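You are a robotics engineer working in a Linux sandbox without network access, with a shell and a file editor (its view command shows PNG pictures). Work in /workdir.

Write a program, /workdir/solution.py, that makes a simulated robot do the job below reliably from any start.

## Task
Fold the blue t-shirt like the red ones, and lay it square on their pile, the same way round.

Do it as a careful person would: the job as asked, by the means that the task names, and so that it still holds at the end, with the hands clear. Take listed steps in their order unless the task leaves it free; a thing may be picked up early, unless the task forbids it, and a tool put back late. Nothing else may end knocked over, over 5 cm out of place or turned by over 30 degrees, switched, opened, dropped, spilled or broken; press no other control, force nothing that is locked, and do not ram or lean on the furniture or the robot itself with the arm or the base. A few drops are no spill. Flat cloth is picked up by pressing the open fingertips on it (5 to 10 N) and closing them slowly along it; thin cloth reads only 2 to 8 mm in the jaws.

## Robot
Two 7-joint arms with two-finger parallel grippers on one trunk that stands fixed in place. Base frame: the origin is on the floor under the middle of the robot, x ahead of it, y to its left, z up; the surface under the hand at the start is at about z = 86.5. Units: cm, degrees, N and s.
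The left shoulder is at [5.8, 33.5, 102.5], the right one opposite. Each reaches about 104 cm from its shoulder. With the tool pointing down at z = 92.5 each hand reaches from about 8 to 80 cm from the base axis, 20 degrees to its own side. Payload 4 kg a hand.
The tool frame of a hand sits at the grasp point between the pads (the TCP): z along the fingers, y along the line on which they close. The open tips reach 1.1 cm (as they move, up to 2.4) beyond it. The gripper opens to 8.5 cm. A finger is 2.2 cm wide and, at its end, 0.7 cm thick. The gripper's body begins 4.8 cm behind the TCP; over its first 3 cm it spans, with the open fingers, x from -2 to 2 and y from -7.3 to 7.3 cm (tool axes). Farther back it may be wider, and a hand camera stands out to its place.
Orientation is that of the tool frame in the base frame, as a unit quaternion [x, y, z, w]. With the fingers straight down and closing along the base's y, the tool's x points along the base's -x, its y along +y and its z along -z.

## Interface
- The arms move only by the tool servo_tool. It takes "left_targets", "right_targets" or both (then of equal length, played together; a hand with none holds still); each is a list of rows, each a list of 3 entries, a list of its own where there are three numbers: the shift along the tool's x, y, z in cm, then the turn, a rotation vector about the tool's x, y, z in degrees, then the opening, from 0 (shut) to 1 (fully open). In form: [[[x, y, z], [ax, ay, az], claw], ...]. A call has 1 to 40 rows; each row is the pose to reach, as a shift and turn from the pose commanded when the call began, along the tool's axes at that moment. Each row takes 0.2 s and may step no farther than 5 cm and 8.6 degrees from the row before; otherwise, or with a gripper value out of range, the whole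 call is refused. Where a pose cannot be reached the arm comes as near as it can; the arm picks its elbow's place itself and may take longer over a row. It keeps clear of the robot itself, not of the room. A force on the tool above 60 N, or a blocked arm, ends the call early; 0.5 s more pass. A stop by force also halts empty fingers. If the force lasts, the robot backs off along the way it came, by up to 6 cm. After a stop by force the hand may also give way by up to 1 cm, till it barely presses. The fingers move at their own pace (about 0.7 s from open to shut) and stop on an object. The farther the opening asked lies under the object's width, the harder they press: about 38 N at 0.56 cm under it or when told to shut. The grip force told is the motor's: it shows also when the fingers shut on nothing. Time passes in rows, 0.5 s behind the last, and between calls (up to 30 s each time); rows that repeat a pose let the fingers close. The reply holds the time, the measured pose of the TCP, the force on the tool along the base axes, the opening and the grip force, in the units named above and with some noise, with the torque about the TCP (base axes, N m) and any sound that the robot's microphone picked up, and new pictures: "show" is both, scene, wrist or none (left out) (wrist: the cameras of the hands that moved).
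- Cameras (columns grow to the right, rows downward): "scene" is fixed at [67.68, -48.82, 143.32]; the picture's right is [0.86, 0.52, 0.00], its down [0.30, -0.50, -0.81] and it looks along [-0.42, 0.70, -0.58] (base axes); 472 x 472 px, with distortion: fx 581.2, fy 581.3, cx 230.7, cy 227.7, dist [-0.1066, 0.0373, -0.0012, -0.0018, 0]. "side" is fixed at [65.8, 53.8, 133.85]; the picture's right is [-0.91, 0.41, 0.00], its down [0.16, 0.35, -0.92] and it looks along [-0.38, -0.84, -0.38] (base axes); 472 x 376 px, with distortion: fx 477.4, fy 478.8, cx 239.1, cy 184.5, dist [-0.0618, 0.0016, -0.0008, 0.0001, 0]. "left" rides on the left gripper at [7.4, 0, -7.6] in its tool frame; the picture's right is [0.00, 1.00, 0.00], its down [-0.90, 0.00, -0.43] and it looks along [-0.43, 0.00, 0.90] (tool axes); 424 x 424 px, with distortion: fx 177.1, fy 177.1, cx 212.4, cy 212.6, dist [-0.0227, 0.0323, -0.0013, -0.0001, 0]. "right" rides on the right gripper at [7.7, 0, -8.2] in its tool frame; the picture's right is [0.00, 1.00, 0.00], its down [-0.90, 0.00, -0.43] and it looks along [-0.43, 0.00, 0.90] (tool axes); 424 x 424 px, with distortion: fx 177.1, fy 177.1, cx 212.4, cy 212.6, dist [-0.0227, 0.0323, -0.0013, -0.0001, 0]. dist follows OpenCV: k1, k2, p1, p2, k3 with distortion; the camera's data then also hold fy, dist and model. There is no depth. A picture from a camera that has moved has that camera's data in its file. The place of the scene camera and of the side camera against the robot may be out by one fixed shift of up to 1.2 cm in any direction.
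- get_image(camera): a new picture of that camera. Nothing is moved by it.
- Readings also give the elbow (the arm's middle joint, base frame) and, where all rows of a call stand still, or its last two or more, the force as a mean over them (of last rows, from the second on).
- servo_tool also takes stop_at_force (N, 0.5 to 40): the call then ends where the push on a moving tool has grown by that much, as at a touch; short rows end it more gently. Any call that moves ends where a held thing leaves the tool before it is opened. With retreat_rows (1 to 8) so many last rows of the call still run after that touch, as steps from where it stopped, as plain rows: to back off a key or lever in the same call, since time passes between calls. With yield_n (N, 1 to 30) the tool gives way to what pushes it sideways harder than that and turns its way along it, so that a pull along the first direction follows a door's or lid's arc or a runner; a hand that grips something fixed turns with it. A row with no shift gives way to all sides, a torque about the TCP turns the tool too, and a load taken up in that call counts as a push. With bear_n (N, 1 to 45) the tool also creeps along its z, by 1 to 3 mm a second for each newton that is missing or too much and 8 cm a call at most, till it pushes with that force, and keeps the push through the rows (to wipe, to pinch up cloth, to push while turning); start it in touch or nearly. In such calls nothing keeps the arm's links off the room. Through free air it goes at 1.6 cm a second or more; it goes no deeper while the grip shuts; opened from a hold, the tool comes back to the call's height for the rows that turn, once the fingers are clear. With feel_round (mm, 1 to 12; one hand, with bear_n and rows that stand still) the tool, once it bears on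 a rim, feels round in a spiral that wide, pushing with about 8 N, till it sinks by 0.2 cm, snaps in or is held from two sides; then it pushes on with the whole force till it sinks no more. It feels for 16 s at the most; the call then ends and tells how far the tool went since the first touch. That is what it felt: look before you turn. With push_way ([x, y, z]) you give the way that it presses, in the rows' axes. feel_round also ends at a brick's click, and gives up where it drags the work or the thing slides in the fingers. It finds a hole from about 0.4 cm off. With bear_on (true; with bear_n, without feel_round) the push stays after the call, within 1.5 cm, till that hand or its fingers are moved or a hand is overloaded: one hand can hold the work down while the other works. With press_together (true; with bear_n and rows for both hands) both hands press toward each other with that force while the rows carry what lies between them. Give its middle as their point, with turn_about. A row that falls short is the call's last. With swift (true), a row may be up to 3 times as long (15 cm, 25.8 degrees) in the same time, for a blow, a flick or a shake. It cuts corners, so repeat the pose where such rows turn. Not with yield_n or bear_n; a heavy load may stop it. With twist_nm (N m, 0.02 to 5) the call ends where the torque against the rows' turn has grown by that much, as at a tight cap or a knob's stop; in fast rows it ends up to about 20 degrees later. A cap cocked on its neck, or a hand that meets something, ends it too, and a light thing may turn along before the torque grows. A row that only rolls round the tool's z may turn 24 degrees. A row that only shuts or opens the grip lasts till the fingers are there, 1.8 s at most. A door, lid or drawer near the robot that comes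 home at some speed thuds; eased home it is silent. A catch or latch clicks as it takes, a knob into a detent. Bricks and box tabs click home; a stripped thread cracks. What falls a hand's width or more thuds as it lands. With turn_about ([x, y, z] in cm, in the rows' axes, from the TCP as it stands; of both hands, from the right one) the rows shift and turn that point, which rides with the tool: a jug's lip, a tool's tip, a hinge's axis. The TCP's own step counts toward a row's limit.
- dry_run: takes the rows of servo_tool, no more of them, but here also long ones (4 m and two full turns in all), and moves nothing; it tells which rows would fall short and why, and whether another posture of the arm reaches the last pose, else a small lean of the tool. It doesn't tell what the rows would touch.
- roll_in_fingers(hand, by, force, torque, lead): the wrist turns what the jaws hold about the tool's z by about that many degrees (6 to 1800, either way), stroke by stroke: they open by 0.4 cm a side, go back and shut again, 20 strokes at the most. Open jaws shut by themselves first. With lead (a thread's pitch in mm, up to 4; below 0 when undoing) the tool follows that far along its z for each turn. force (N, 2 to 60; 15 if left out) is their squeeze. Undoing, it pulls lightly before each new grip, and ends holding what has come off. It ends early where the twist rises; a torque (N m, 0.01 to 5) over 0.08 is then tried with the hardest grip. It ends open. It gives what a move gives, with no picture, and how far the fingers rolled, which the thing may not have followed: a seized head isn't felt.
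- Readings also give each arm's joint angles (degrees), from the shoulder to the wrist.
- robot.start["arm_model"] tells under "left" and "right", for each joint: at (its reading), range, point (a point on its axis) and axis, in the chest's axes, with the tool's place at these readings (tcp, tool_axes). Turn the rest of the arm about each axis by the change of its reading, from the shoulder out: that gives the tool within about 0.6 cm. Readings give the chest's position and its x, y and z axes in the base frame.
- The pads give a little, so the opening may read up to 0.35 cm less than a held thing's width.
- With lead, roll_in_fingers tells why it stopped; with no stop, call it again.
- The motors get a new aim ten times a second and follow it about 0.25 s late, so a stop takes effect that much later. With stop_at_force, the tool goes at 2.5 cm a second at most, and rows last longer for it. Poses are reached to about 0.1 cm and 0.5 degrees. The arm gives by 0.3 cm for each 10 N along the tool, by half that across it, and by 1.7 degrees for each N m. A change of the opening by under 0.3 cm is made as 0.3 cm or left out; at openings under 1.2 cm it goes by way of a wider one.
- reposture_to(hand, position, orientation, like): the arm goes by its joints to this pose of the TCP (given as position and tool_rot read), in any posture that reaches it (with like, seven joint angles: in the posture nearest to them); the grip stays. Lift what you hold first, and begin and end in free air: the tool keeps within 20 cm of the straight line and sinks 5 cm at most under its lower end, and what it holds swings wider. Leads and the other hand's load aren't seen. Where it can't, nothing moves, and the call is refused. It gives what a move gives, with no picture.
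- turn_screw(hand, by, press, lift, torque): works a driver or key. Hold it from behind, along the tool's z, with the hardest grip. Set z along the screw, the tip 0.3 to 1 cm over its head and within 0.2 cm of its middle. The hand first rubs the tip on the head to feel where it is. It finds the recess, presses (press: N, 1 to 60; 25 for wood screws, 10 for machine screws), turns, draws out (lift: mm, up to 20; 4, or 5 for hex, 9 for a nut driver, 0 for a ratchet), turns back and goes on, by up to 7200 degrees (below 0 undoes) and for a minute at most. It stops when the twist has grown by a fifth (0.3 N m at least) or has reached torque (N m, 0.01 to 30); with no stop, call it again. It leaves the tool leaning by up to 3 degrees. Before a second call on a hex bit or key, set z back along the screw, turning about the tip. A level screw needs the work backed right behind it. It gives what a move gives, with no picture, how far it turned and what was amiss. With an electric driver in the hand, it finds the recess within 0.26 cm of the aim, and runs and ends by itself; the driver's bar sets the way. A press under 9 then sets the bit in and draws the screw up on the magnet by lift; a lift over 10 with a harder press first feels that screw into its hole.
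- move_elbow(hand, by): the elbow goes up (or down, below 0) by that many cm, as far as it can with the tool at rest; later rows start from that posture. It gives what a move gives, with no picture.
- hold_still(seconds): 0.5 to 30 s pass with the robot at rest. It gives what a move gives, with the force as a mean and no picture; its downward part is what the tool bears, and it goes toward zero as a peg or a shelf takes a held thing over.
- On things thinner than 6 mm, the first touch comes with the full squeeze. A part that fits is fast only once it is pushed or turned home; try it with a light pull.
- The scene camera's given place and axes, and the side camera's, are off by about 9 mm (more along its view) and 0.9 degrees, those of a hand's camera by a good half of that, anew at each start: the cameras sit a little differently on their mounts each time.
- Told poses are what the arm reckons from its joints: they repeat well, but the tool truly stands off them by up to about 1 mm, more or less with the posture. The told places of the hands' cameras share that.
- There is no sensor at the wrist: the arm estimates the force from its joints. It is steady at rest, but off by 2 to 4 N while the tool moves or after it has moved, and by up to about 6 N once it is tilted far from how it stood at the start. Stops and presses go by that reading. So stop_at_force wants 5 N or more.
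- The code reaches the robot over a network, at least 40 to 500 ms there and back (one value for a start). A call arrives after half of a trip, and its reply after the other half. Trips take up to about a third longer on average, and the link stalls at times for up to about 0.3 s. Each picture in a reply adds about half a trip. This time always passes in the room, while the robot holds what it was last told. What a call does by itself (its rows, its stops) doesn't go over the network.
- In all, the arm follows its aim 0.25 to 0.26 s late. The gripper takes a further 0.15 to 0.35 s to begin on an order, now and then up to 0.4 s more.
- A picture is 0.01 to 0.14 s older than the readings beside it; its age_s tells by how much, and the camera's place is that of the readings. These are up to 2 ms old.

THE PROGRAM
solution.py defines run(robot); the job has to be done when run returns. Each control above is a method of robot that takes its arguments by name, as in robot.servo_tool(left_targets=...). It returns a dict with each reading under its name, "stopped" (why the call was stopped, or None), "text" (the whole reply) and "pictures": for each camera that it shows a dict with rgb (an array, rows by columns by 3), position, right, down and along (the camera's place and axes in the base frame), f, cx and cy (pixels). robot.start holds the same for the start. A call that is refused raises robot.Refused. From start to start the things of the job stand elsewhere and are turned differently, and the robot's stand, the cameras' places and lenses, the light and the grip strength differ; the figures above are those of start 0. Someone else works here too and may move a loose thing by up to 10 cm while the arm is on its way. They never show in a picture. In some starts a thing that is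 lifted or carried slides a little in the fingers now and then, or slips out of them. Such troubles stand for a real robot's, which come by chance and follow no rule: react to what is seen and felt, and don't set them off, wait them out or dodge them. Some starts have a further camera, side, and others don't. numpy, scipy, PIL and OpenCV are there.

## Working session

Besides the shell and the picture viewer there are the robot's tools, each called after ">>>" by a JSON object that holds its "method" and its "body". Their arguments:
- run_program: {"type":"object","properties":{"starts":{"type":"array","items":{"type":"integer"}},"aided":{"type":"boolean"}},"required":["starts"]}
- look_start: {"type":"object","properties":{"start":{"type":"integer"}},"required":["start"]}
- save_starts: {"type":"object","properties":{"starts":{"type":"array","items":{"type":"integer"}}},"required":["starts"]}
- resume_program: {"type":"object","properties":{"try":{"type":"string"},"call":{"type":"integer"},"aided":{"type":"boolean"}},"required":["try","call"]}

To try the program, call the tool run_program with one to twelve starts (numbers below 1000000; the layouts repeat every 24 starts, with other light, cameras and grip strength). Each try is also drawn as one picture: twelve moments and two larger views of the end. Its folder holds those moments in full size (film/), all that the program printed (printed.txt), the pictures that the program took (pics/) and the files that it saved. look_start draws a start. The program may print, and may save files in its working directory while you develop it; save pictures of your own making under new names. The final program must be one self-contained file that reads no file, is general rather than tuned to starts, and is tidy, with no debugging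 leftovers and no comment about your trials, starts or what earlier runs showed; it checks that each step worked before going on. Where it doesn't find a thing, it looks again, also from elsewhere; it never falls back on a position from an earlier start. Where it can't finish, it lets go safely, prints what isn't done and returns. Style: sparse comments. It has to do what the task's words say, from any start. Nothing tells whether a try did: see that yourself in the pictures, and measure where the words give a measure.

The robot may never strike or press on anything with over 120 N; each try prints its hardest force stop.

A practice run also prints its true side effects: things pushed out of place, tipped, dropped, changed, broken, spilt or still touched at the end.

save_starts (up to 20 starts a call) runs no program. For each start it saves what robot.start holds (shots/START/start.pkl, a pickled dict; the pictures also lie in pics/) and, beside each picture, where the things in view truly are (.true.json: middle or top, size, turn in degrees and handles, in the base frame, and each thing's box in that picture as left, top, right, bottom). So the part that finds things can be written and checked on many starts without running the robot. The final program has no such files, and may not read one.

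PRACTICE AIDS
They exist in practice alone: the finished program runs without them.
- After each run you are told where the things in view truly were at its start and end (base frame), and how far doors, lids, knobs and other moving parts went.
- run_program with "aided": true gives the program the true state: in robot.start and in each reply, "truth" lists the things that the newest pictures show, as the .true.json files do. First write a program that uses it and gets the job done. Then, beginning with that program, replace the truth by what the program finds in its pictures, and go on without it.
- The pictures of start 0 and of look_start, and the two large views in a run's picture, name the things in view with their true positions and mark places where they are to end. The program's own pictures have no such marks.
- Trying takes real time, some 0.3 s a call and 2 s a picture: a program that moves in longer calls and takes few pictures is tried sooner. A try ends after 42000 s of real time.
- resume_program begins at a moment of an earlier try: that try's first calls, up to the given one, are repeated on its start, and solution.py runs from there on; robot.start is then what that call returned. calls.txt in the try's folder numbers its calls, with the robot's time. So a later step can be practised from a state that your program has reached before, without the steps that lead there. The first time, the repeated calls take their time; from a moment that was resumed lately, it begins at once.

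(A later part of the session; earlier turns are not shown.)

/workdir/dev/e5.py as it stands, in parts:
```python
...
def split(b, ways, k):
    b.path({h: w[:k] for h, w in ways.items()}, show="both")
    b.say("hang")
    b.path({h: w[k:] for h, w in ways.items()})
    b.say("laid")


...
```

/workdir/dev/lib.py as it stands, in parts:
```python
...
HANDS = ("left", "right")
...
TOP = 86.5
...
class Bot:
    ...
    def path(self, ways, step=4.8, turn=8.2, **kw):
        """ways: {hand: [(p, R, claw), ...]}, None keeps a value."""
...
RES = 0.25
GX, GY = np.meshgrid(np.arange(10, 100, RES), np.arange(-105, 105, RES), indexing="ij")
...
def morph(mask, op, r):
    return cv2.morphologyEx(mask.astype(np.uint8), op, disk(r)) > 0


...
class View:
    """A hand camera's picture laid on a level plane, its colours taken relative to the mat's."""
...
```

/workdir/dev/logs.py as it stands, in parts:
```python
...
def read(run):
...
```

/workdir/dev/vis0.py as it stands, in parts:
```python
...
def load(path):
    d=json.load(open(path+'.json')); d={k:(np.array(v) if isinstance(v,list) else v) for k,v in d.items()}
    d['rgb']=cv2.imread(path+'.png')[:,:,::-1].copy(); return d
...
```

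```bash
cd /workdir; cat > tmp/cal.py <<'E'
import sys,glob,time;sys.path.insert(0,'dev')
from lib import *
from vis0 import load
from scipy.optimize import least_squares
def fixed(pic,d):
    A=np.array([pic['right'],pic['down'],pic['along']]).T
    B=A@Rot.from_rotvec(d[3:],degrees=True).as_matrix()
    return dict(pic,position=pic['position']+A@d[:3],right=B[:,0],down=B[:,1],along=B[:,2])
def shifted(pic,d,P):
    A=np.array([pic['right'],pic['down'],pic['along']]).T
    ray=(P-pic['position'])@A@(A@Rot.from_rotvec(d[3:],degrees=True).as_matrix()).T
    o=pic['position']+A@d[:3]
    return (o+ray*((TOP-o[2])/ray[:,2:]))[:,:2]
def texture(v):
    g=np.log(v.rgb.sum(-1));g=cv2.GaussianBlur(g,(0,0),0.7)-cv2.GaussianBlur(g,(0,0),3)
    ok=morph(v.seen&(np.abs(v.blue)<0.1)&(v.red<0.1)&(v.off<1.3)&(v.rel[...,1]>0.4),cv2.MORPH_ERODE,1.0)
    return np.clip(g,-0.06,0.06).astype(np.float32),ok
def match(a,b,half=20,far=14):
    (ga,oa),(gb,ob)=a,b;out=[]
    both=ndi.minimum_filter(oa&ob,2*half+1)
    for i,j in np.argwhere(both[::half,::half])*half:
        if min(i,j)<half+far or i+half+far>=ga.shape[0] or j+half+far>=ga.shape[1]: continue
        c=cv2.matchTemplate(gb[i-half-far:i+half+far+1,j-half-far:j+half+far+1],ga[i-half:i+half+1,j-half:j+half+1],cv2.TM_CCOEFF_NORMED)
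        k,l=np.unravel_index(c.argmax(),c.shape)
        if 0<k<2*far and 0<l<2*far:
            f=lambda m,z,p:0.5*(m-p)/(m-2*z+p)
            out.append((GX[i,j],GY[i,j],GX[i,j]+RES*(k-far+f(*c[k-1:k+2,l])),GY[i,j]+RES*(l-far+f(*c[k,l-1:l+2])),(c.max()-c.mean())/c.std()))
    return np.array(out).reshape(-1,5)
def solve(pics,M):
    def res(x):
        d={'left':x[:6],'right':x[6:]};r=[]
        for (i,j),m in M.items():
            z=np.full((len(m),1),TOP)
            r.append((shifted(pics[i][1],d[pics[i][0]],np.c_[m[:,:2],z])-shifted(pics[j][1],d[pics[j][0]],np.c_[m[:,2:4],z])).ravel())
        return np.r_[np.concatenate(r),x*0.15]
    s=least_squares(res,np.zeros(12),loss='soft_l1',f_scale=0.3);s=least_squares(res,s.x,loss='cauchy',f_scale=0.1)
    r=np.abs(s.fun[:-12]).reshape(-1,2).max(1)
    return s.x,len(r),(r<0.2).mean(),np.median(r)
if __name__=='__main__':
  np.set_printoptions(precision=2,suppress=True,linewidth=160)
  for s in sys.argv[1:]:
    r=f'runs/008_start{s}';t0=time.time()
    ns=sorted({f.split('/')[-1][:3] for f in glob.glob(r+'/pics/*_left.png')})[:4]
    pics=[(h,load(f'{r}/pics/{n}_{h}')) for n in ns for h in HANDS]
    T=[texture(View(p,TOP)) for h,p in pics]
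    M={(i,j):match(T[i],T[j]) for i in range(8) for j in range(i)}
    n0=sum(map(len,M.values()))
    M={k:m[m[:,4]>4.5] for k,m in M.items()};M={k:m for k,m in M.items() if len(m)}
    print(s,n0,'all ',*solve(pics,M),time.time()-t0)
    print(s,'   0,3',*solve(pics,{k:m for k,m in M.items() if set(k)<={0,1,6,7}}))
    print(s,'   1-3',*solve(pics,{k:m for k,m in M.items() if min(k)>1}))
E
python3 tmp/cal.py 0 2 3 6 7 8 9 13 18 23
```

```text
0 137 all  [-0.37  0.3  -1.98 -0.04 -0.01  0.24  0.3  -0.3  -0.52 -0.01  0.23 -0.42] 136 1.0 0.0235934614700124 0.623530387878418
0    0,3 [-0.03  0.23 -1.75 -0.03 -0.17  0.3   0.3  -0.29 -0.23  0.03  0.21 -0.29] 44 1.0 0.017004375539254823
0    1-3 [-0.38  0.28 -2.   -0.08  0.    0.23  0.28 -0.34 -0.59 -0.09  0.26 -0.44] 105 1.0 0.022974632870194966
2 138 all  [-0.2  -0.25 -0.75 -0.37  0.34 -0.3  -0.14  0.38 -1.14  0.28  0.47  0.2 ] 138 1.0 0.020137019004646817 0.5340518951416016
2    0,3 [ 0.37 -0.3   0.12 -0.34  0.23 -0.28  0.02  0.26 -0.28  0.21  0.22  0.26] 43 1.0 0.009757701229506921
2    1-3 [ 0.01 -0.21 -0.84 -0.28  0.1  -0.3  -0.07  0.47 -1.03  0.45  0.33  0.33] 116 1.0 0.015312363032984777
3 167 all  [ 0.7  -0.28  0.55 -0.03 -0.24 -0.43 -0.29 -0.38 -0.21 -0.12  0.02 -0.17] 148 1.0 0.017945087515418123 0.5388679504394531
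3    0,3 [ 0.66 -0.23  0.54  0.03 -0.21 -0.43 -0.22 -0.3  -0.28 -0.05 -0.06 -0.16] 65 1.0 0.014314408391207678
3    1-3 [ 0.7  -0.28  0.6   0.01 -0.23 -0.41 -0.28 -0.37 -0.18 -0.08 -0.01 -0.13] 103 1.0 0.014827696226511478
6 132 all  [-0.26 -0.03 -0.1   0.09 -0.2   0.01 -0.01  0.    0.1  -0.08  0.52 -0.19] 125 1.0 0.023028480303167953 0.5600743293762207
6    0,3 [-0.29 -0.07 -0.11  0.1  -0.23  0.13  0.14 -0.03  0.1  -0.12  0.34 -0.14] 47 1.0 0.014014447233996918
6    1-3 [-0.26 -0.04 -0.1   0.09 -0.2   0.01 -0.01  0.01  0.1  -0.07  0.52 -0.19] 90 1.0 0.025648360089292055
7 180 all  [ 0.57  0.9  -0.91  0.38 -0.19 -0.06  0.03  0.16 -0.15 -0.45  0.65  0.08] 164 1.0 0.030402351842422348 0.5649008750915527
7    0,3 [ 0.84  0.78 -0.43  0.37 -0.21  0.05  0.21  0.17  0.24 -0.43  0.43  0.11] 55 1.0 0.01707316288766947
7    1-3 [ 0.82  0.77 -0.99  0.29 -0.4  -0.04  0.01  0.22  0.03 -0.29  0.68  0.14] 129 1.0 0.02533667491087499
8 100 all  [ 0.11  0.44  0.27  0.19 -0.04 -0.18  0.09  0.75 -0.03  1.18  0.41 -0.  ] 85 0.9882352941176471 0.029302963059077314 0.4804046154022217
8    0,3 [ 0.23  0.17  0.36  0.06 -0.13 -0.01  0.34  0.26 -0.16  0.63  0.06  0.06] 27 1.0 0.015110303180151163
8    1-3 [ 0.2   0.45  0.34  0.24 -0.07 -0.17  0.09  0.78  0.09  1.27  0.42  0.02] 80 1.0 0.028231636349838496
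9 133 all  [-0.2   0.16 -0.03 -0.16 -0.05  0.98  0.87  0.07 -0.2  -0.21  0.11 -0.24] 132 1.0 0.019661296055993205 0.5863738059997559
9    0,3 [-0.07  0.07  0.07 -0.23 -0.14  0.89  0.81  0.06 -0.09 -0.18  0.17 -0.33] 48 1.0 0.020833539564510062
9    1-3 [-0.2   0.18 -0.02 -0.15 -0.05  0.97  0.87  0.06 -0.23 -0.24  0.11 -0.26] 104 1.0 0.020635481300137926
13 138 all  [ 0.76  0.23  0.62 -0.27  0.08  0.66 -0.62  0.34 -1.3  -0.04  0.1   0.33] 136 1.0 0.019831205052115664 0.5560750961303711
13    0,3 [ 0.79  0.34  0.62 -0.15  0.03  0.65 -0.55  0.35 -1.34 -0.03  0.02  0.34] 50 1.0 0.019589312937073444
13    1-3 [ 0.77  0.13  0.46 -0.46  0.03  0.62 -0.7   0.3  -1.32 -0.13  0.25  0.22] 90 1.0 0.02064574425218524
18 126 all  [ 0.41  0.12 -0.53  0.09  0.46  0.27  0.26  0.64  0.92 -0.03 -0.6   0.39] 95 0.9894736842105263 0.036473052773494885 0.4911494255065918
18    0,3 [ 0.67  0.07 -0.15 -0.1   0.45 -0.04  0.27  0.27  1.23 -0.44 -0.6   0.08] 33 1.0 0.02951022129636982
18    1-3 [ 0.46  0.23 -0.58  0.13  0.41  0.18  0.23  0.65  0.89 -0.06 -0.52  0.33] 78 1.0 0.03169793665940546
23 236 all  [ 0.22  0.5  -0.18  0.57 -0.13 -0.24 -0.31  0.25 -0.46 -0.04  0.5  -0.15] 209 0.9952153110047847 0.04501403459559583 0.6435987949371338
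23    0,3 [ 0.61  0.4   0.1   0.61 -0.35  0.07 -0.18  0.14 -0.13 -0.19  0.28  0.32] 64 1.0 0.026594404094666402
23    1-3 [ 0.4   0.57 -0.21  0.68 -0.3  -0.29 -0.25  0.33 -0.33  0.14  0.39 -0.03] 171 1.0 0.026075005007243135
```

```bash
mkdir -p /workdir/src; cd /workdir/src; cat > p0.py <<'E'
"""Spread the blue t-shirt, fold it like the red ones and lay it on their pile."""
import cv2
import numpy as np
from scipy import ndimage as ndi
from scipy.optimize import least_squares, minimize
from scipy.spatial.transform import Rotation

HANDS = ("left", "right")
SIDE = {"left": 1, "right": -1}
SHOULDER = {h: np.array([5.8, 33.5 * SIDE[h], 102.5]) for h in HANDS}
TABLE = 86.5


class GiveUp(Exception):
    pass


def vec(*a):
    return np.array(a, float)


def at(xy, z):
    return vec(xy[0], xy[1], z)


def norm(v):
    return float(np.linalg.norm(v))


def unit(v):
    return v / max(norm(v), 1e-9)


def wrap(a):
    return (a + 180.0) % 360.0 - 180.0


def heading(v):
    return np.degrees(np.arctan2(v[1], v[0]))


def toward(a):
    return vec(np.cos(np.radians(a)), np.sin(np.radians(a)))


def leftward(v):
    return vec(-v[1], v[0])
E
cat > p1.py <<'E'


# ---------------------------------------------------------------- seeing

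CELL = 0.25
GX, GY = np.meshgrid(np.arange(10, 100, CELL), np.arange(-100, 100, CELL), indexing="ij")


def points(mask):
    return np.stack([GX[mask], GY[mask]], -1)


def sample(field, p):
    index = (p[..., 0] - GX[0, 0]) / CELL, (p[..., 1] - GY[0, 0]) / CELL
    return ndi.map_coordinates(field.astype(np.float32), index, order=1)


def morph(mask, op, radius):
    n = 2 * int(round(radius / CELL)) + 1
    return cv2.morphologyEx(mask.astype(np.uint8), op, cv2.getStructuringElement(cv2.MORPH_ELLIPSE, (n, n))) > 0


def largest(mask):
    label, _ = ndi.label(mask)
    return label == 1 + np.argmax(np.bincount(label.ravel(), minlength=2)[1:])


def area(mask):
    return mask.sum() * CELL ** 2


def outline(mask):
    found, _ = cv2.findContours(mask.astype(np.uint8), cv2.RETR_EXTERNAL, cv2.CHAIN_APPROX_NONE)
    j, i = max(found, key=len)[:, 0].T
    return np.stack([GX[i, j], GY[i, j]], -1)


def camera(pic, fix):
    axes = np.array([pic["right"], pic["down"], pic["along"]]).T
    return pic["position"] + axes @ fix[:3], axes @ Rotation.from_rotvec(fix[3:], degrees=True).as_matrix()


class View:
    """A hand camera's picture laid on a level plane, its colours taken relative to the mat's."""

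    def __init__(self, pic, fix, z):
        eye, axes = camera(pic, fix)
        x, y, depth = np.moveaxis((np.stack([GX, GY, np.full_like(GX, z)], -1) - eye) @ axes, -1, 0)
        x, y = x / np.maximum(depth, 1e-3), y / np.maximum(depth, 1e-3)
        k1, k2, p1, p2, k3 = pic.get("dist", np.zeros(5))
        r2 = np.minimum(x * x + y * y, 9.0)
        gain = 1 + r2 * (k1 + r2 * (k2 + r2 * k3))
        u = pic["cx"] + pic["f"] * (x * gain + 2 * p1 * x * y + p2 * (r2 + 2 * x * x))
        v = pic["cy"] + pic.get("fy", pic["f"]) * (y * gain + p1 * (r2 + 2 * y * y) + 2 * p2 * x * y)
        past_fingers = (y < 0.08) | ((np.abs(x) < 0.22) & (y < 0.55))
        self.seen = (depth > 0) & (u > 1) & (u < pic["rgb"].shape[1] - 2) & (v > 1) & past_fingers
        self.slant = np.hypot(GX - eye[0], GY - eye[1]) / (eye[2] - z)
        self.rgb = cv2.remap(pic["rgb"].astype(np.float32), u.astype(np.float32), v.astype(np.float32), cv2.INTER_LINEAR) + 3
        r, g, b = np.moveaxis(cv2.GaussianBlur(self.rgb, (0, 0), 1.5), -1, 0)
        warm = (r - b) / (r + b)
        grey = self.seen & (self.slant < 1.0) & (g > 45) & (warm > -0.06) & (warm < 0.24)
        r, g, b = np.moveaxis(self.rgb / np.median(self.rgb[grey if grey.sum() > 200 else self.seen], 0), -1, 0)
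        self.blue = (b - r) / (b + r + 0.04)
        self.red = (r - g) / (r + g + 0.04)
        self.light = g

    def speckle(self):
        g = np.log(self.rgb.sum(-1))
        g = cv2.GaussianBlur(g, (0, 0), 0.7) - cv2.GaussianBlur(g, (0, 0), 3)
        mat = self.seen & (np.abs(self.blue) < 0.1) & (self.red < 0.1) & (self.slant < 1.3) & (self.light > 0.4)
        return np.clip(g, -0.06, 0.06), morph(mat, cv2.MORPH_ERODE, 1.0)


def match_speckle(a, b, half=20, search=16):
    """Rows of x, y in the first view and x, y of the same patch of mat in the second."""
    rows, wide = [], half + search
    both = ndi.minimum_filter(a[1] & b[1], 2 * half + 1)
    both[:wide] = both[-wide:] = both[:, :wide] = both[:, -wide:] = False
    for i, j in np.argwhere(both[::half, ::half]) * half:
        c = cv2.matchTemplate(b[0][i - wide:i + wide + 1, j - wide:j + wide + 1],
                              a[0][i - half:i + half + 1, j - half:j + half + 1], cv2.TM_CCOEFF_NORMED)
        k, l = np.unravel_index(c.argmax(), c.shape)
        if 0 < min(k, l) and max(k, l) < 2 * search and c.max() > c.mean() + 4.5 * c.std():
            peak = [n - search + 0.5 * (s[0] - s[2]) / (s[0] - 2 * s[1] + s[2] - 1e-9)
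                    for n, s in ((k, c[k - 1:k + 2, l]), (l, c[k, l - 1:l + 2]))]
            rows.append((GX[i, j], GY[i, j], GX[i, j] + CELL * peak[0], GY[i, j] + CELL * peak[1]))
    return np.array(rows)


class Eyes:
    """Learns how the hand cameras sit on their mounts by making their views of the mat agree."""

    def __init__(self):
        self.fix = np.zeros(12)
        self.shots, self.links = [], []

    def learn(self, pics):
        if len(self.shots) >= 16:
            return
        for h, pic in pics.items():
            shot = (h, pic, View(pic, np.zeros(6), TABLE).speckle())
            for other in self.shots:
                rows = match_speckle(shot[2], other[2])
                if len(rows):
                    self.links.append((shot, other, rows))
            self.shots.append(shot)
        if self.links:
            for loss, scale in (("soft_l1", 0.3), ("cauchy", 0.1)):
                self.fix = least_squares(self.mismatch, self.fix, loss=loss, f_scale=scale).x

    def mismatch(self, fix):
        def place(shot, xy):
            told_eye, told_axes = camera(shot[1], np.zeros(6))
            eye, axes = camera(shot[1], fix[:6] if shot[0] == "left" else fix[6:])
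            ray = (np.c_[xy, np.full(len(xy), TABLE)] - told_eye) @ told_axes @ axes.T
            return eye[:2] + ray[:, :2] * (TABLE - eye[2]) / ray[:, 2:]
        errors = [(place(a, rows[:, :2]) - place(b, rows[:, 2:])).ravel() for a, b, rows in self.links]
        return np.concatenate(errors + [0.1 * fix])

    def views(self, shots, z):
        return [View(pic, self.fix[:6] if h == "left" else self.fix[6:], z) for h, pic in shots]


def merged(views, name):
    weight = np.array([v.seen / (0.3 + v.slant ** 2) ** 4 for v in views])
    field = sum(w * getattr(v, name) for w, v in zip(weight, views)) / np.maximum(weight.sum(0), 1e-12)
    return field.astype(np.float32)


def find_mat(views, inside):
    """Near, far, right and left edge of the mat round a point on it; nan where one isn't seen."""
    seen = np.any([v.seen for v in views], 0)
    blue = merged(views, "blue")
    bare = morph(seen & (blue < 0.12) & (merged(views, "red") < 0.3), cv2.MORPH_ERODE, 0.5)
    edges = []
    for axis, grid in enumerate((GX, GY)):
        band = np.abs(GY - inside[1]) < 30 if axis == 0 else (GX > edges[0] + 2) & (GX < edges[1] - 2)
        line = grid[:, 0] if axis == 0 else grid[0]
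        for sign in (-1, 1):
            inner, outer = np.roll(blue, 3 * sign, axis), np.roll(blue, -3 * sign, axis)
            valid = band & np.roll(bare, 3 * sign, axis) & np.roll(seen, -3 * sign, axis)
            step = np.where(valid & (inner > -0.25) & (outer < -0.15), np.clip(inner - outer, 0, 0.3), 0)
            count = valid.sum(1 - axis)
            score = step.sum(1 - axis) / np.maximum(count, 1) * (count * CELL > 12) * (sign * (line - inside[axis]) > 0)
            strong, n = ndi.label(score > 0.08)
            first = strong == (1 if sign > 0 else n)
            edges.append(np.average(line[first], weights=score[first] ** 2) if n else np.nan)
    return np.array(edges)


class Cloth:
    """The blue shirt as seen from above."""

    def __init__(self, views):
        blue, light = merged(views, "blue"), merged(views, "light")
        dyed = morph(blue > 0.19, cv2.MORPH_OPEN, 0.3)
        body = largest(morph(dyed, cv2.MORPH_CLOSE, 1.8))
        beside = morph(body, cv2.MORPH_DILATE, 2.0)
        around = morph(body, cv2.MORPH_DILATE, 5.0) & ~beside & (np.abs(blue) < 0.1) & (light > 0)
        bright = light > 1.17 * (np.percentile(light[around], 80) if around.any() else 1.0)
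        white = morph(beside & ~dyed & bright & (blue > -0.1), cv2.MORPH_OPEN, 0.3)
        self.mask = ndi.binary_fill_holes(largest(body | morph(body & dyed | white, cv2.MORPH_CLOSE, 0.8) & beside))
        stripes = morph(morph(self.mask, cv2.MORPH_ERODE, 0.5) & ~dyed & (blue < 0.12), cv2.MORPH_OPEN, 0.3)
        self.print = morph(morph(stripes, cv2.MORPH_CLOSE, 1.5), cv2.MORPH_OPEN, 1.0)
        self.found = area(self.mask) > 100
        if self.found:
            self.points, self.edge = points(self.mask), outline(self.mask)
            self.centre = self.points.mean(0)

    def farthest(self, direction, among=None):
        p = self.edge if among is None or not among.any() else self.edge[among]
        reach = p @ direction
        return p[reach > reach.max() - 0.4].mean(0)

    def inward(self, p):
        near = self.points[np.linalg.norm(self.points - p, axis=1) < 4.5]
        return unit((near.mean(0) if len(near) else self.centre) - p)

    def corner(self, guess, outward, radius=4.5):
        return self.farthest(outward, np.linalg.norm(self.edge - guess, axis=1) < radius)
E
cat > p2.py <<'E'


# ---------------------------------------------------------------- the shirt's pattern

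# Half of the flat shirt as (along from the hem, across from the middle), and the print on its front.
HEM, ARMPIT, CUFF, SEAM, NECK = vec(0, 16), vec(25.4, 16), vec(32.3, 24.8), vec(39.3, 14), vec(43.3, 5.2)
TORSO = [HEM, ARMPIT, SEAM, NECK, vec(42, 0)]
SLEEVE = [ARMPIT, vec(24.4, 20), CUFF, SEAM]
PRINT = [vec(11.5, 12.3), vec(27, 12.3)]
MIDDLE = vec(22, 0)
PATCH = np.stack(np.meshgrid(np.arange(-40, 40, 0.5), np.arange(-40, 40, 0.5), indexing="ij"), -1).astype(np.float32)


def sided(p, side):
    return p * vec(1, side)


def drawn(*halves):
    image = np.zeros((640, 640), np.uint8)
    for half in halves:
        ring = np.array(half + [sided(p, -1) for p in half[::-1]])
        cv2.fillPoly(image, [np.round((ring - MIDDLE + 40.2) * 8).astype(np.int32)[:, ::-1]], 255)
    return cv2.resize(image.astype(np.float32) / 255, (160, 160), interpolation=cv2.INTER_AREA)


PATTERN = np.dstack([drawn(TORSO), drawn(TORSO, SLEEVE), drawn(PRINT)])


class Pose:
    """Where the pattern lies: its hem's middle, the way to the collar and the way to its left as seen from above."""

    def __init__(self, origin, up, left=None):
        self.origin, self.up = origin, up
        self.left = leftward(up) if left is None else left

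    def world(self, p):
        return self.origin + p[0] * self.up + p[1] * self.left

    def local(self, p):
        return (p - self.origin) @ np.array([self.up, self.left]).T

    def mirrored(self, point, normal):
        flip = np.eye(2) - 2 * np.outer(normal, normal)
        return Pose(point + flip @ (self.origin - point), flip @ self.up, flip @ self.left)

    def render(self, centre):
        start = (self.local(centre - 40) - MIDDLE + 40) * 2
        warp = vec((self.left[1], self.left[0], start[1]), (self.up[1], self.up[0], start[0]))
        return cv2.warpAffine(PATTERN, warp, (160, 160), flags=cv2.INTER_LINEAR | cv2.WARP_INVERSE_MAP)


def misfit(model, mask):
    """Cells where the torso is missing or cloth lies outside the pattern; sleeves curl, so they count less."""
    return np.maximum(mask - model[..., 1], 0) + (1 - mask) * (0.7 * model[..., 0] + 0.3 * model[..., 1])


def polish(cost, guesses, steps):
    tries = [minimize(cost, g, method="Nelder-Mead",
                      options={"initial_simplex": np.vstack([g, g + np.diag(steps)]), "xatol": 0.1, "fatol": 0.3})
             for g in guesses]
    return min(tries, key=lambda t: t.fun).x


class Flat:
    """The shirt taken as lying open, at least at its hem. Errors are areas in cm2."""

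    def __init__(self, cloth):
        centre, spot = cloth.centre, PATCH + cloth.centre
        mask, printed = sample(cloth.mask, spot), sample(cloth.print, spot)
        self.face_up = area(cloth.print) > 120

        def pose(x):
            return Pose(centre + x[:2] - MIDDLE[0] * toward(x[2]), toward(x[2]))

        def errors(x):
            p = pose(x)
            model = p.render(centre)
            wrong = misfit(model, mask) + 0.5 * np.abs(printed - self.face_up * model[..., 2])
            low = spot @ p.up < p.origin @ p.up + 21
            return wrong[low].sum() / 4, wrong[~low].sum() / 4

        def cost(x):
            low, high = errors(x)
            return low + 0.4 * high

        guesses = sorted((np.r_[shift * toward(a), a] for a in range(0, 360, 10) for shift in (0, 4)), key=cost)
        best = polish(cost, guesses[:6], [2, 2, 6])
        self.pose = pose(best)
        self.hem_error, self.top_error = errors(best)


class Doubled:
    """The shirt taken as folded once along a straight edge of its outline."""

    def __init__(self, cloth):
        centre, spot = cloth.centre, PATCH + cloth.centre
        mask, printed = sample(cloth.mask, spot), sample(cloth.print, spot)

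        def layers(x):
            pose, normal = Pose(centre + x[:2] - MIDDLE[0] * toward(x[2]), toward(x[2])), toward(x[3])
            kept = np.clip((x[4] - PATCH @ normal.astype(np.float32)) * 2 + 0.5, 0, 1)[..., None]
            poses = pose, pose.mirrored(centre + x[4] * normal, normal)
            return poses, [p.render(centre) * kept for p in poses]

        def cost(x):
            return misfit(np.maximum(*layers(x)[1]), mask).sum() / 4

        guesses = []
        for a, offset in self.straight_edges(cloth.edge - centre):
            normal, along = toward(a), leftward(toward(a))
            for turn in range(0, 360, 10):
                for depth in (0, 4, 8):
                    x = np.r_[(offset - depth) * normal, turn, a, offset]
                    shape = np.maximum(*layers(x)[1])[..., 1]
                    x[:2] -= along * (shape * (PATCH @ along)).sum() / shape.sum()
                    guesses.append(x)
        best = polish(cost, sorted(guesses, key=cost)[:5], [2, 2, 6, 4, 1.5])
        poses, models = layers(best)
        self.error = cost(best)
        self.normal = toward(best[3])
        self.point = centre + best[4] * self.normal
        collar = int((poses[0].world(vec(NECK[0], 0)) - self.point) @ self.normal > 0)
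        self.upper, self.lower = poses[collar], poses[1 - collar]
        upper, lower = models[collar], models[1 - collar]
        looks = {(True, True): upper[..., 2], (True, False): lower[..., 2] * (1 - upper[..., 1]),
                 (False, True): lower[..., 2], (False, False): upper[..., 2] * (1 - lower[..., 1])}
        self.collar_on_top, self.print_outside = min(looks, key=lambda k: np.abs(looks[k] - printed).sum())

    @staticmethod
    def straight_edges(edge):
        lines = []
        for a in range(0, 360, 3):
            reach = edge @ toward(a)
            offsets = reach.max() - np.arange(0, 4.5, 0.5)
            support = (np.abs(reach[:, None] - offsets) < 0.8).sum(0)
            lines.append((support.max(), a, offsets[support.argmax()]))
        chosen = []
        for _, a, offset in sorted(lines, reverse=True):
            if len(chosen) < 3 and all(abs(wrap(a - b)) > 20 for b, _ in chosen):
                chosen.append((a, offset))
        return chosen

    def beyond(self, p):
        """How far a point of the pattern lies past the fold, on the hem's side of it."""
        return (self.upper.world(p) - self.point) @ self.normal
E
cd ..; cat > tmp/t1.py <<'E'
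import sys,glob,time,os;sys.path.insert(0,'dev')
exec(open('src/p0.py').read()+open('src/p1.py').read()+open('src/p2.py').read())
from vis0 import load
def tile(views,c,cl,marks,text,hf=32):
    rgb=np.dstack([merged([type('V',(),dict(seen=v.seen,slant=v.slant,c=v.rgb[...,k])) for v in views],'c') for k in (2,1,0)])
    im=(255*(np.clip(rgb,0,255)/255)**0.7).astype(np.uint8)
    im[cl.mask&~morph(cl.mask,cv2.MORPH_ERODE,0.25)]=(0,255,0);im[cl.print&~morph(cl.print,cv2.MORPH_ERODE,0.25)]=(0,0,255)
    for P,col in marks: cv2.polylines(im,[np.round((P-[10,-100])/CELL).astype(np.int32)[:,::-1]],True,col,1)
    im=np.pad(im,((200,200),(200,200),(0,0)));i,j=((c-[10,-100])/CELL).astype(int)+200;k=int(hf/CELL)
    im=im[i-k:i+k,j-k:j+k][::-1,::-1].copy()
    for n,t in enumerate(text): cv2.putText(im,t,(2,11+12*n),0,0.38,(0,0,0),1)
    return im
half=[HEM,ARMPIT,vec(24.4,20),CUFF,SEAM,NECK];RING=half+[sided(p,-1) for p in half[::-1]]
if __name__=='__main__':
  rows=[]
  for s in sys.argv[2:]:
    r=f'runs/008_start{s}';ns=sorted({f.split('/')[-1][:3] for f in glob.glob(r+'/pics/*_left.png')});E=Eyes();row=[]
    for k,n in enumerate(ns):
        pics={h:load(f'{r}/pics/{n}_{h}') for h in HANDS};E.learn(pics)
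        if k<3: continue
        vs=E.views(pics.items(),87.0);cl=Cloth(vs);t0=time.time()
        if k==3: print(s,find_mat(E.views(pics.items(),TABLE),cl.centre).round(1))
        f=Flat(cl);d=Doubled(cl)
        good=f.hem_error+0.4*f.top_error<0.6*d.error
        marks=[(np.array([f.pose.world(p) for p in RING]),(0,255,255))] if good else [(np.array([d.upper.world(p) for p in RING]),(255,0,255))]
        row.append(tile(vs,cl.centre,cl,marks,[f'{s} A{area(cl.mask):.0f} hem {f.hem_error:.0f} top {f.top_error:.0f} up {f.face_up:d} {time.time()-t0:.1f}s',f'dbl {d.error:.0f} top {d.collar_on_top:d} out {d.print_outside:d} S {d.beyond(CUFF):.0f} {d.beyond(sided(CUFF,-1)):.0f}']))
    rows.append(np.hstack(row+[row[0]*0]*(5-len(row))))
  cv2.imwrite(sys.argv[1],np.vstack(rows))
E
python3 tmp/t1.py tmp/a.png 0 2 18 23 8 & python3 tmp/t1.py tmp/b.png 3 6 7 9 13; wait
```

```text
3 [ 30.1  75.9 -42.8  27.9]
6 [ 25.   70.8 -46.9  22.9]
7 [ 40.   85.9 -42.6  28. ]
9 [ 35.   80.8 -47.   22.9]
13 [ 25.1  70.9 -70.1  22.9]
0 [ 35.   80.9 -70.   23.1]
2 [ 39.8  85.6 -42.7  28. ]
18 [ 35.   80.9 -47.5  22.8]
23 [ 39.9  85.7 -32.6  37.8]
8 [ 39.9  85.9 -42.2  28.1]
```

View /workdir/tmp/a.png

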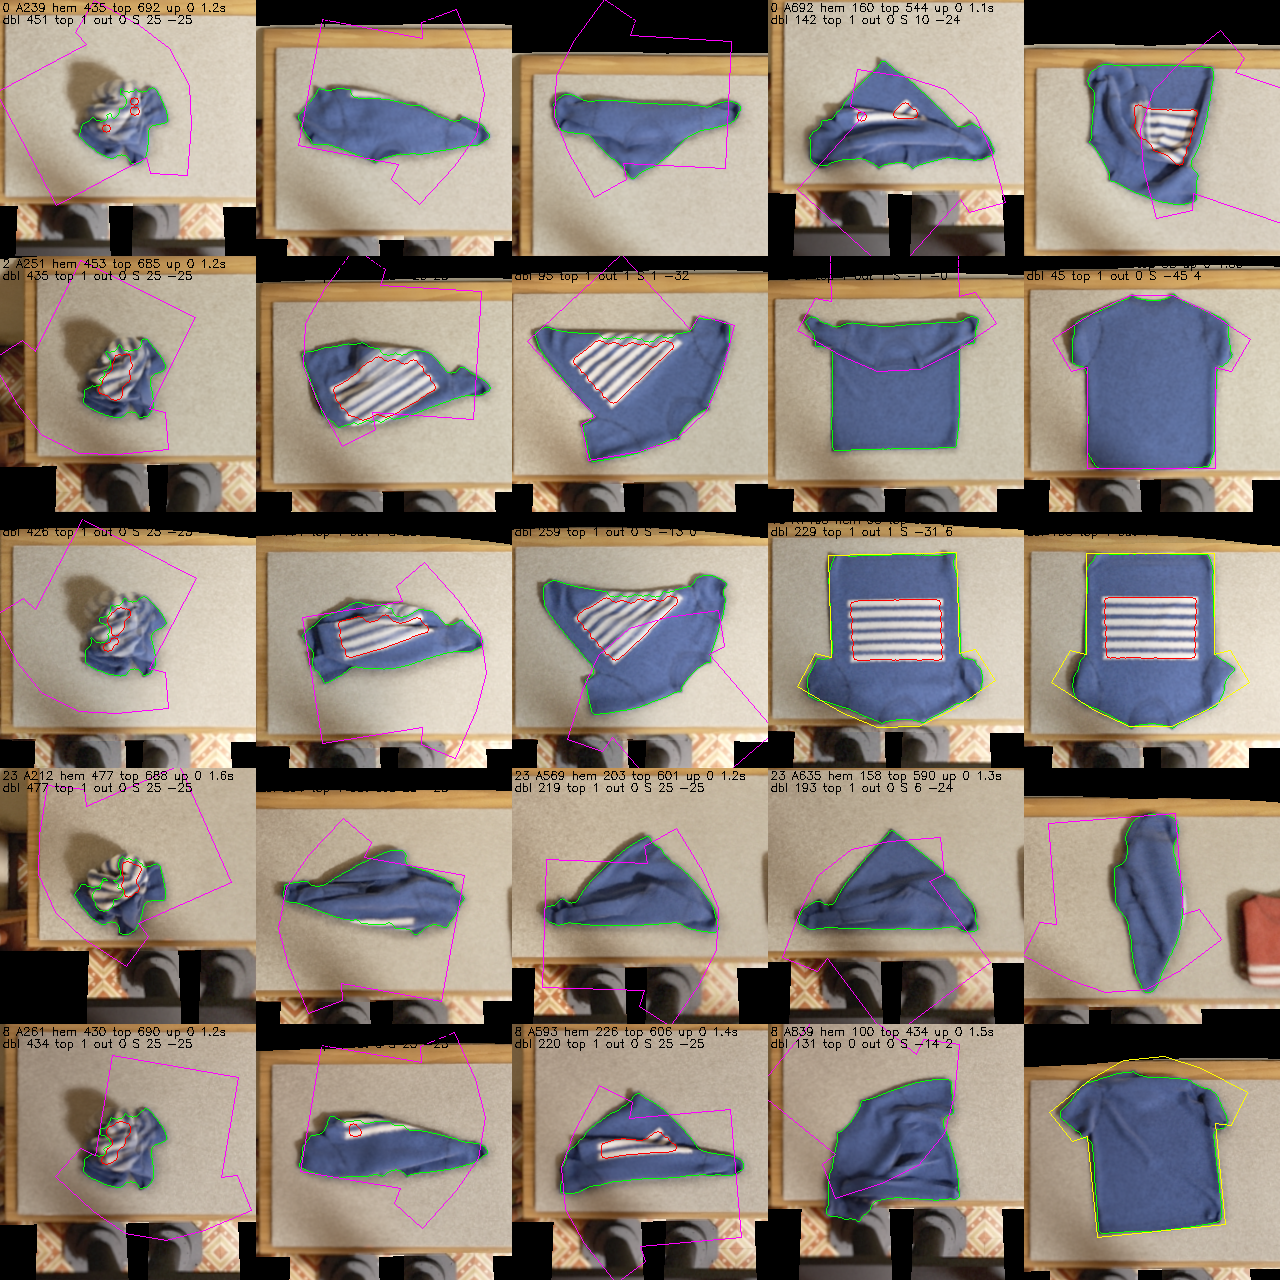

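View /workdir/tmp/b.png

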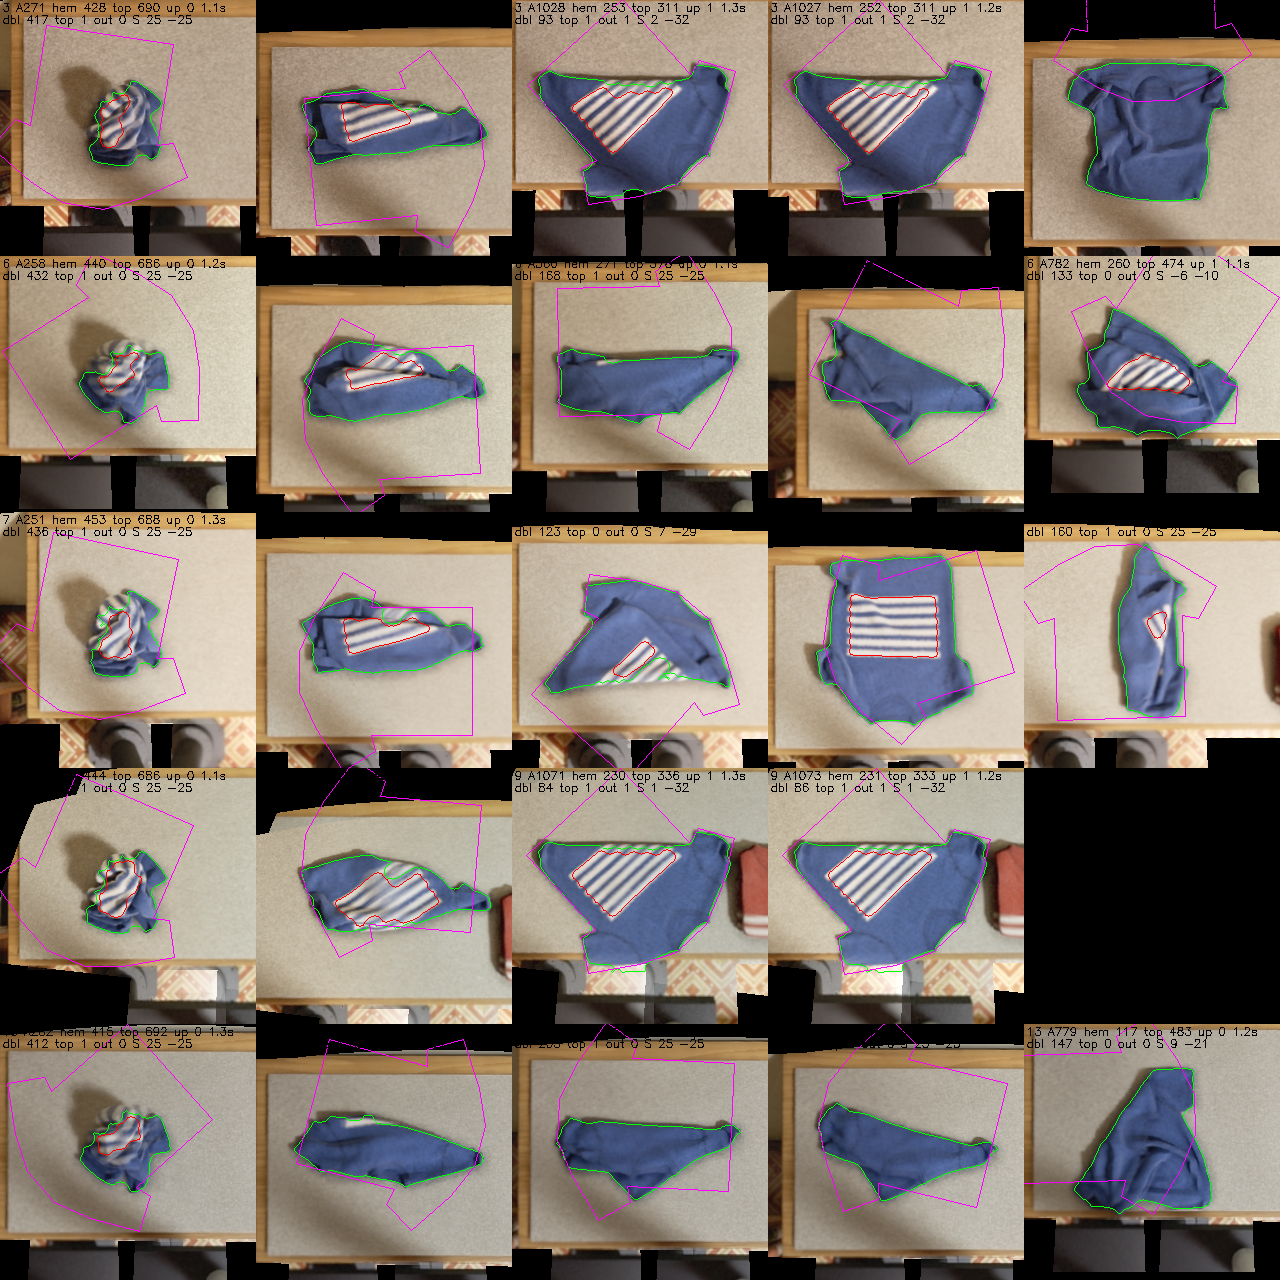

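```bash
cd /workdir; ls; ls src dev tmp runs; wc -l src/* dev/*.py
```

```text
dev
pics
runs
shots
solution.py
src
start0
tmp
dev:
base0.py
base1.py
dry.txt
e1.py
e2.py
e3.py
e4.py
e5.py
e6.py
e7.py
fk.py
kin.py
lib.py
logs.py
mont.py
orth.py
vis0.py
vis1.py
zoom.py

runs:
003_start1
004_start1
005_start23
005_start3
005_start8
005_start9
006_start9
007_start9
008_start0
008_start13
008_start18
008_start2
008_start23
008_start3
008_start6
008_start7
008_start8
008_start9
009_start2

src:
p0.py
p1.py
p2.py

tmp:
a.png
b.png
cal.py
fk.txt
m0.png
m1.png
m2.png
m3.png
m4.png
m5.png
mont.py
o.py
t.py
t1.py
z.py
   47 src/p0.py
  180 src/p1.py
  145 src/p2.py
   90 dev/base0.py
  184 dev/base1.py
   22 dev/e1.py
   74 dev/e2.py
   58 dev/e3.py
   76 dev/e4.py
   33 dev/e5.py
  117 dev/e6.py
  128 dev/e7.py
   11 dev/fk.py
   79 dev/kin.py
  271 dev/lib.py
   12 dev/logs.py
   11 dev/mont.py
   33 dev/orth.py
   28 dev/vis0.py
   98 dev/vis1.py
   13 dev/zoom.py
 1710 total
```

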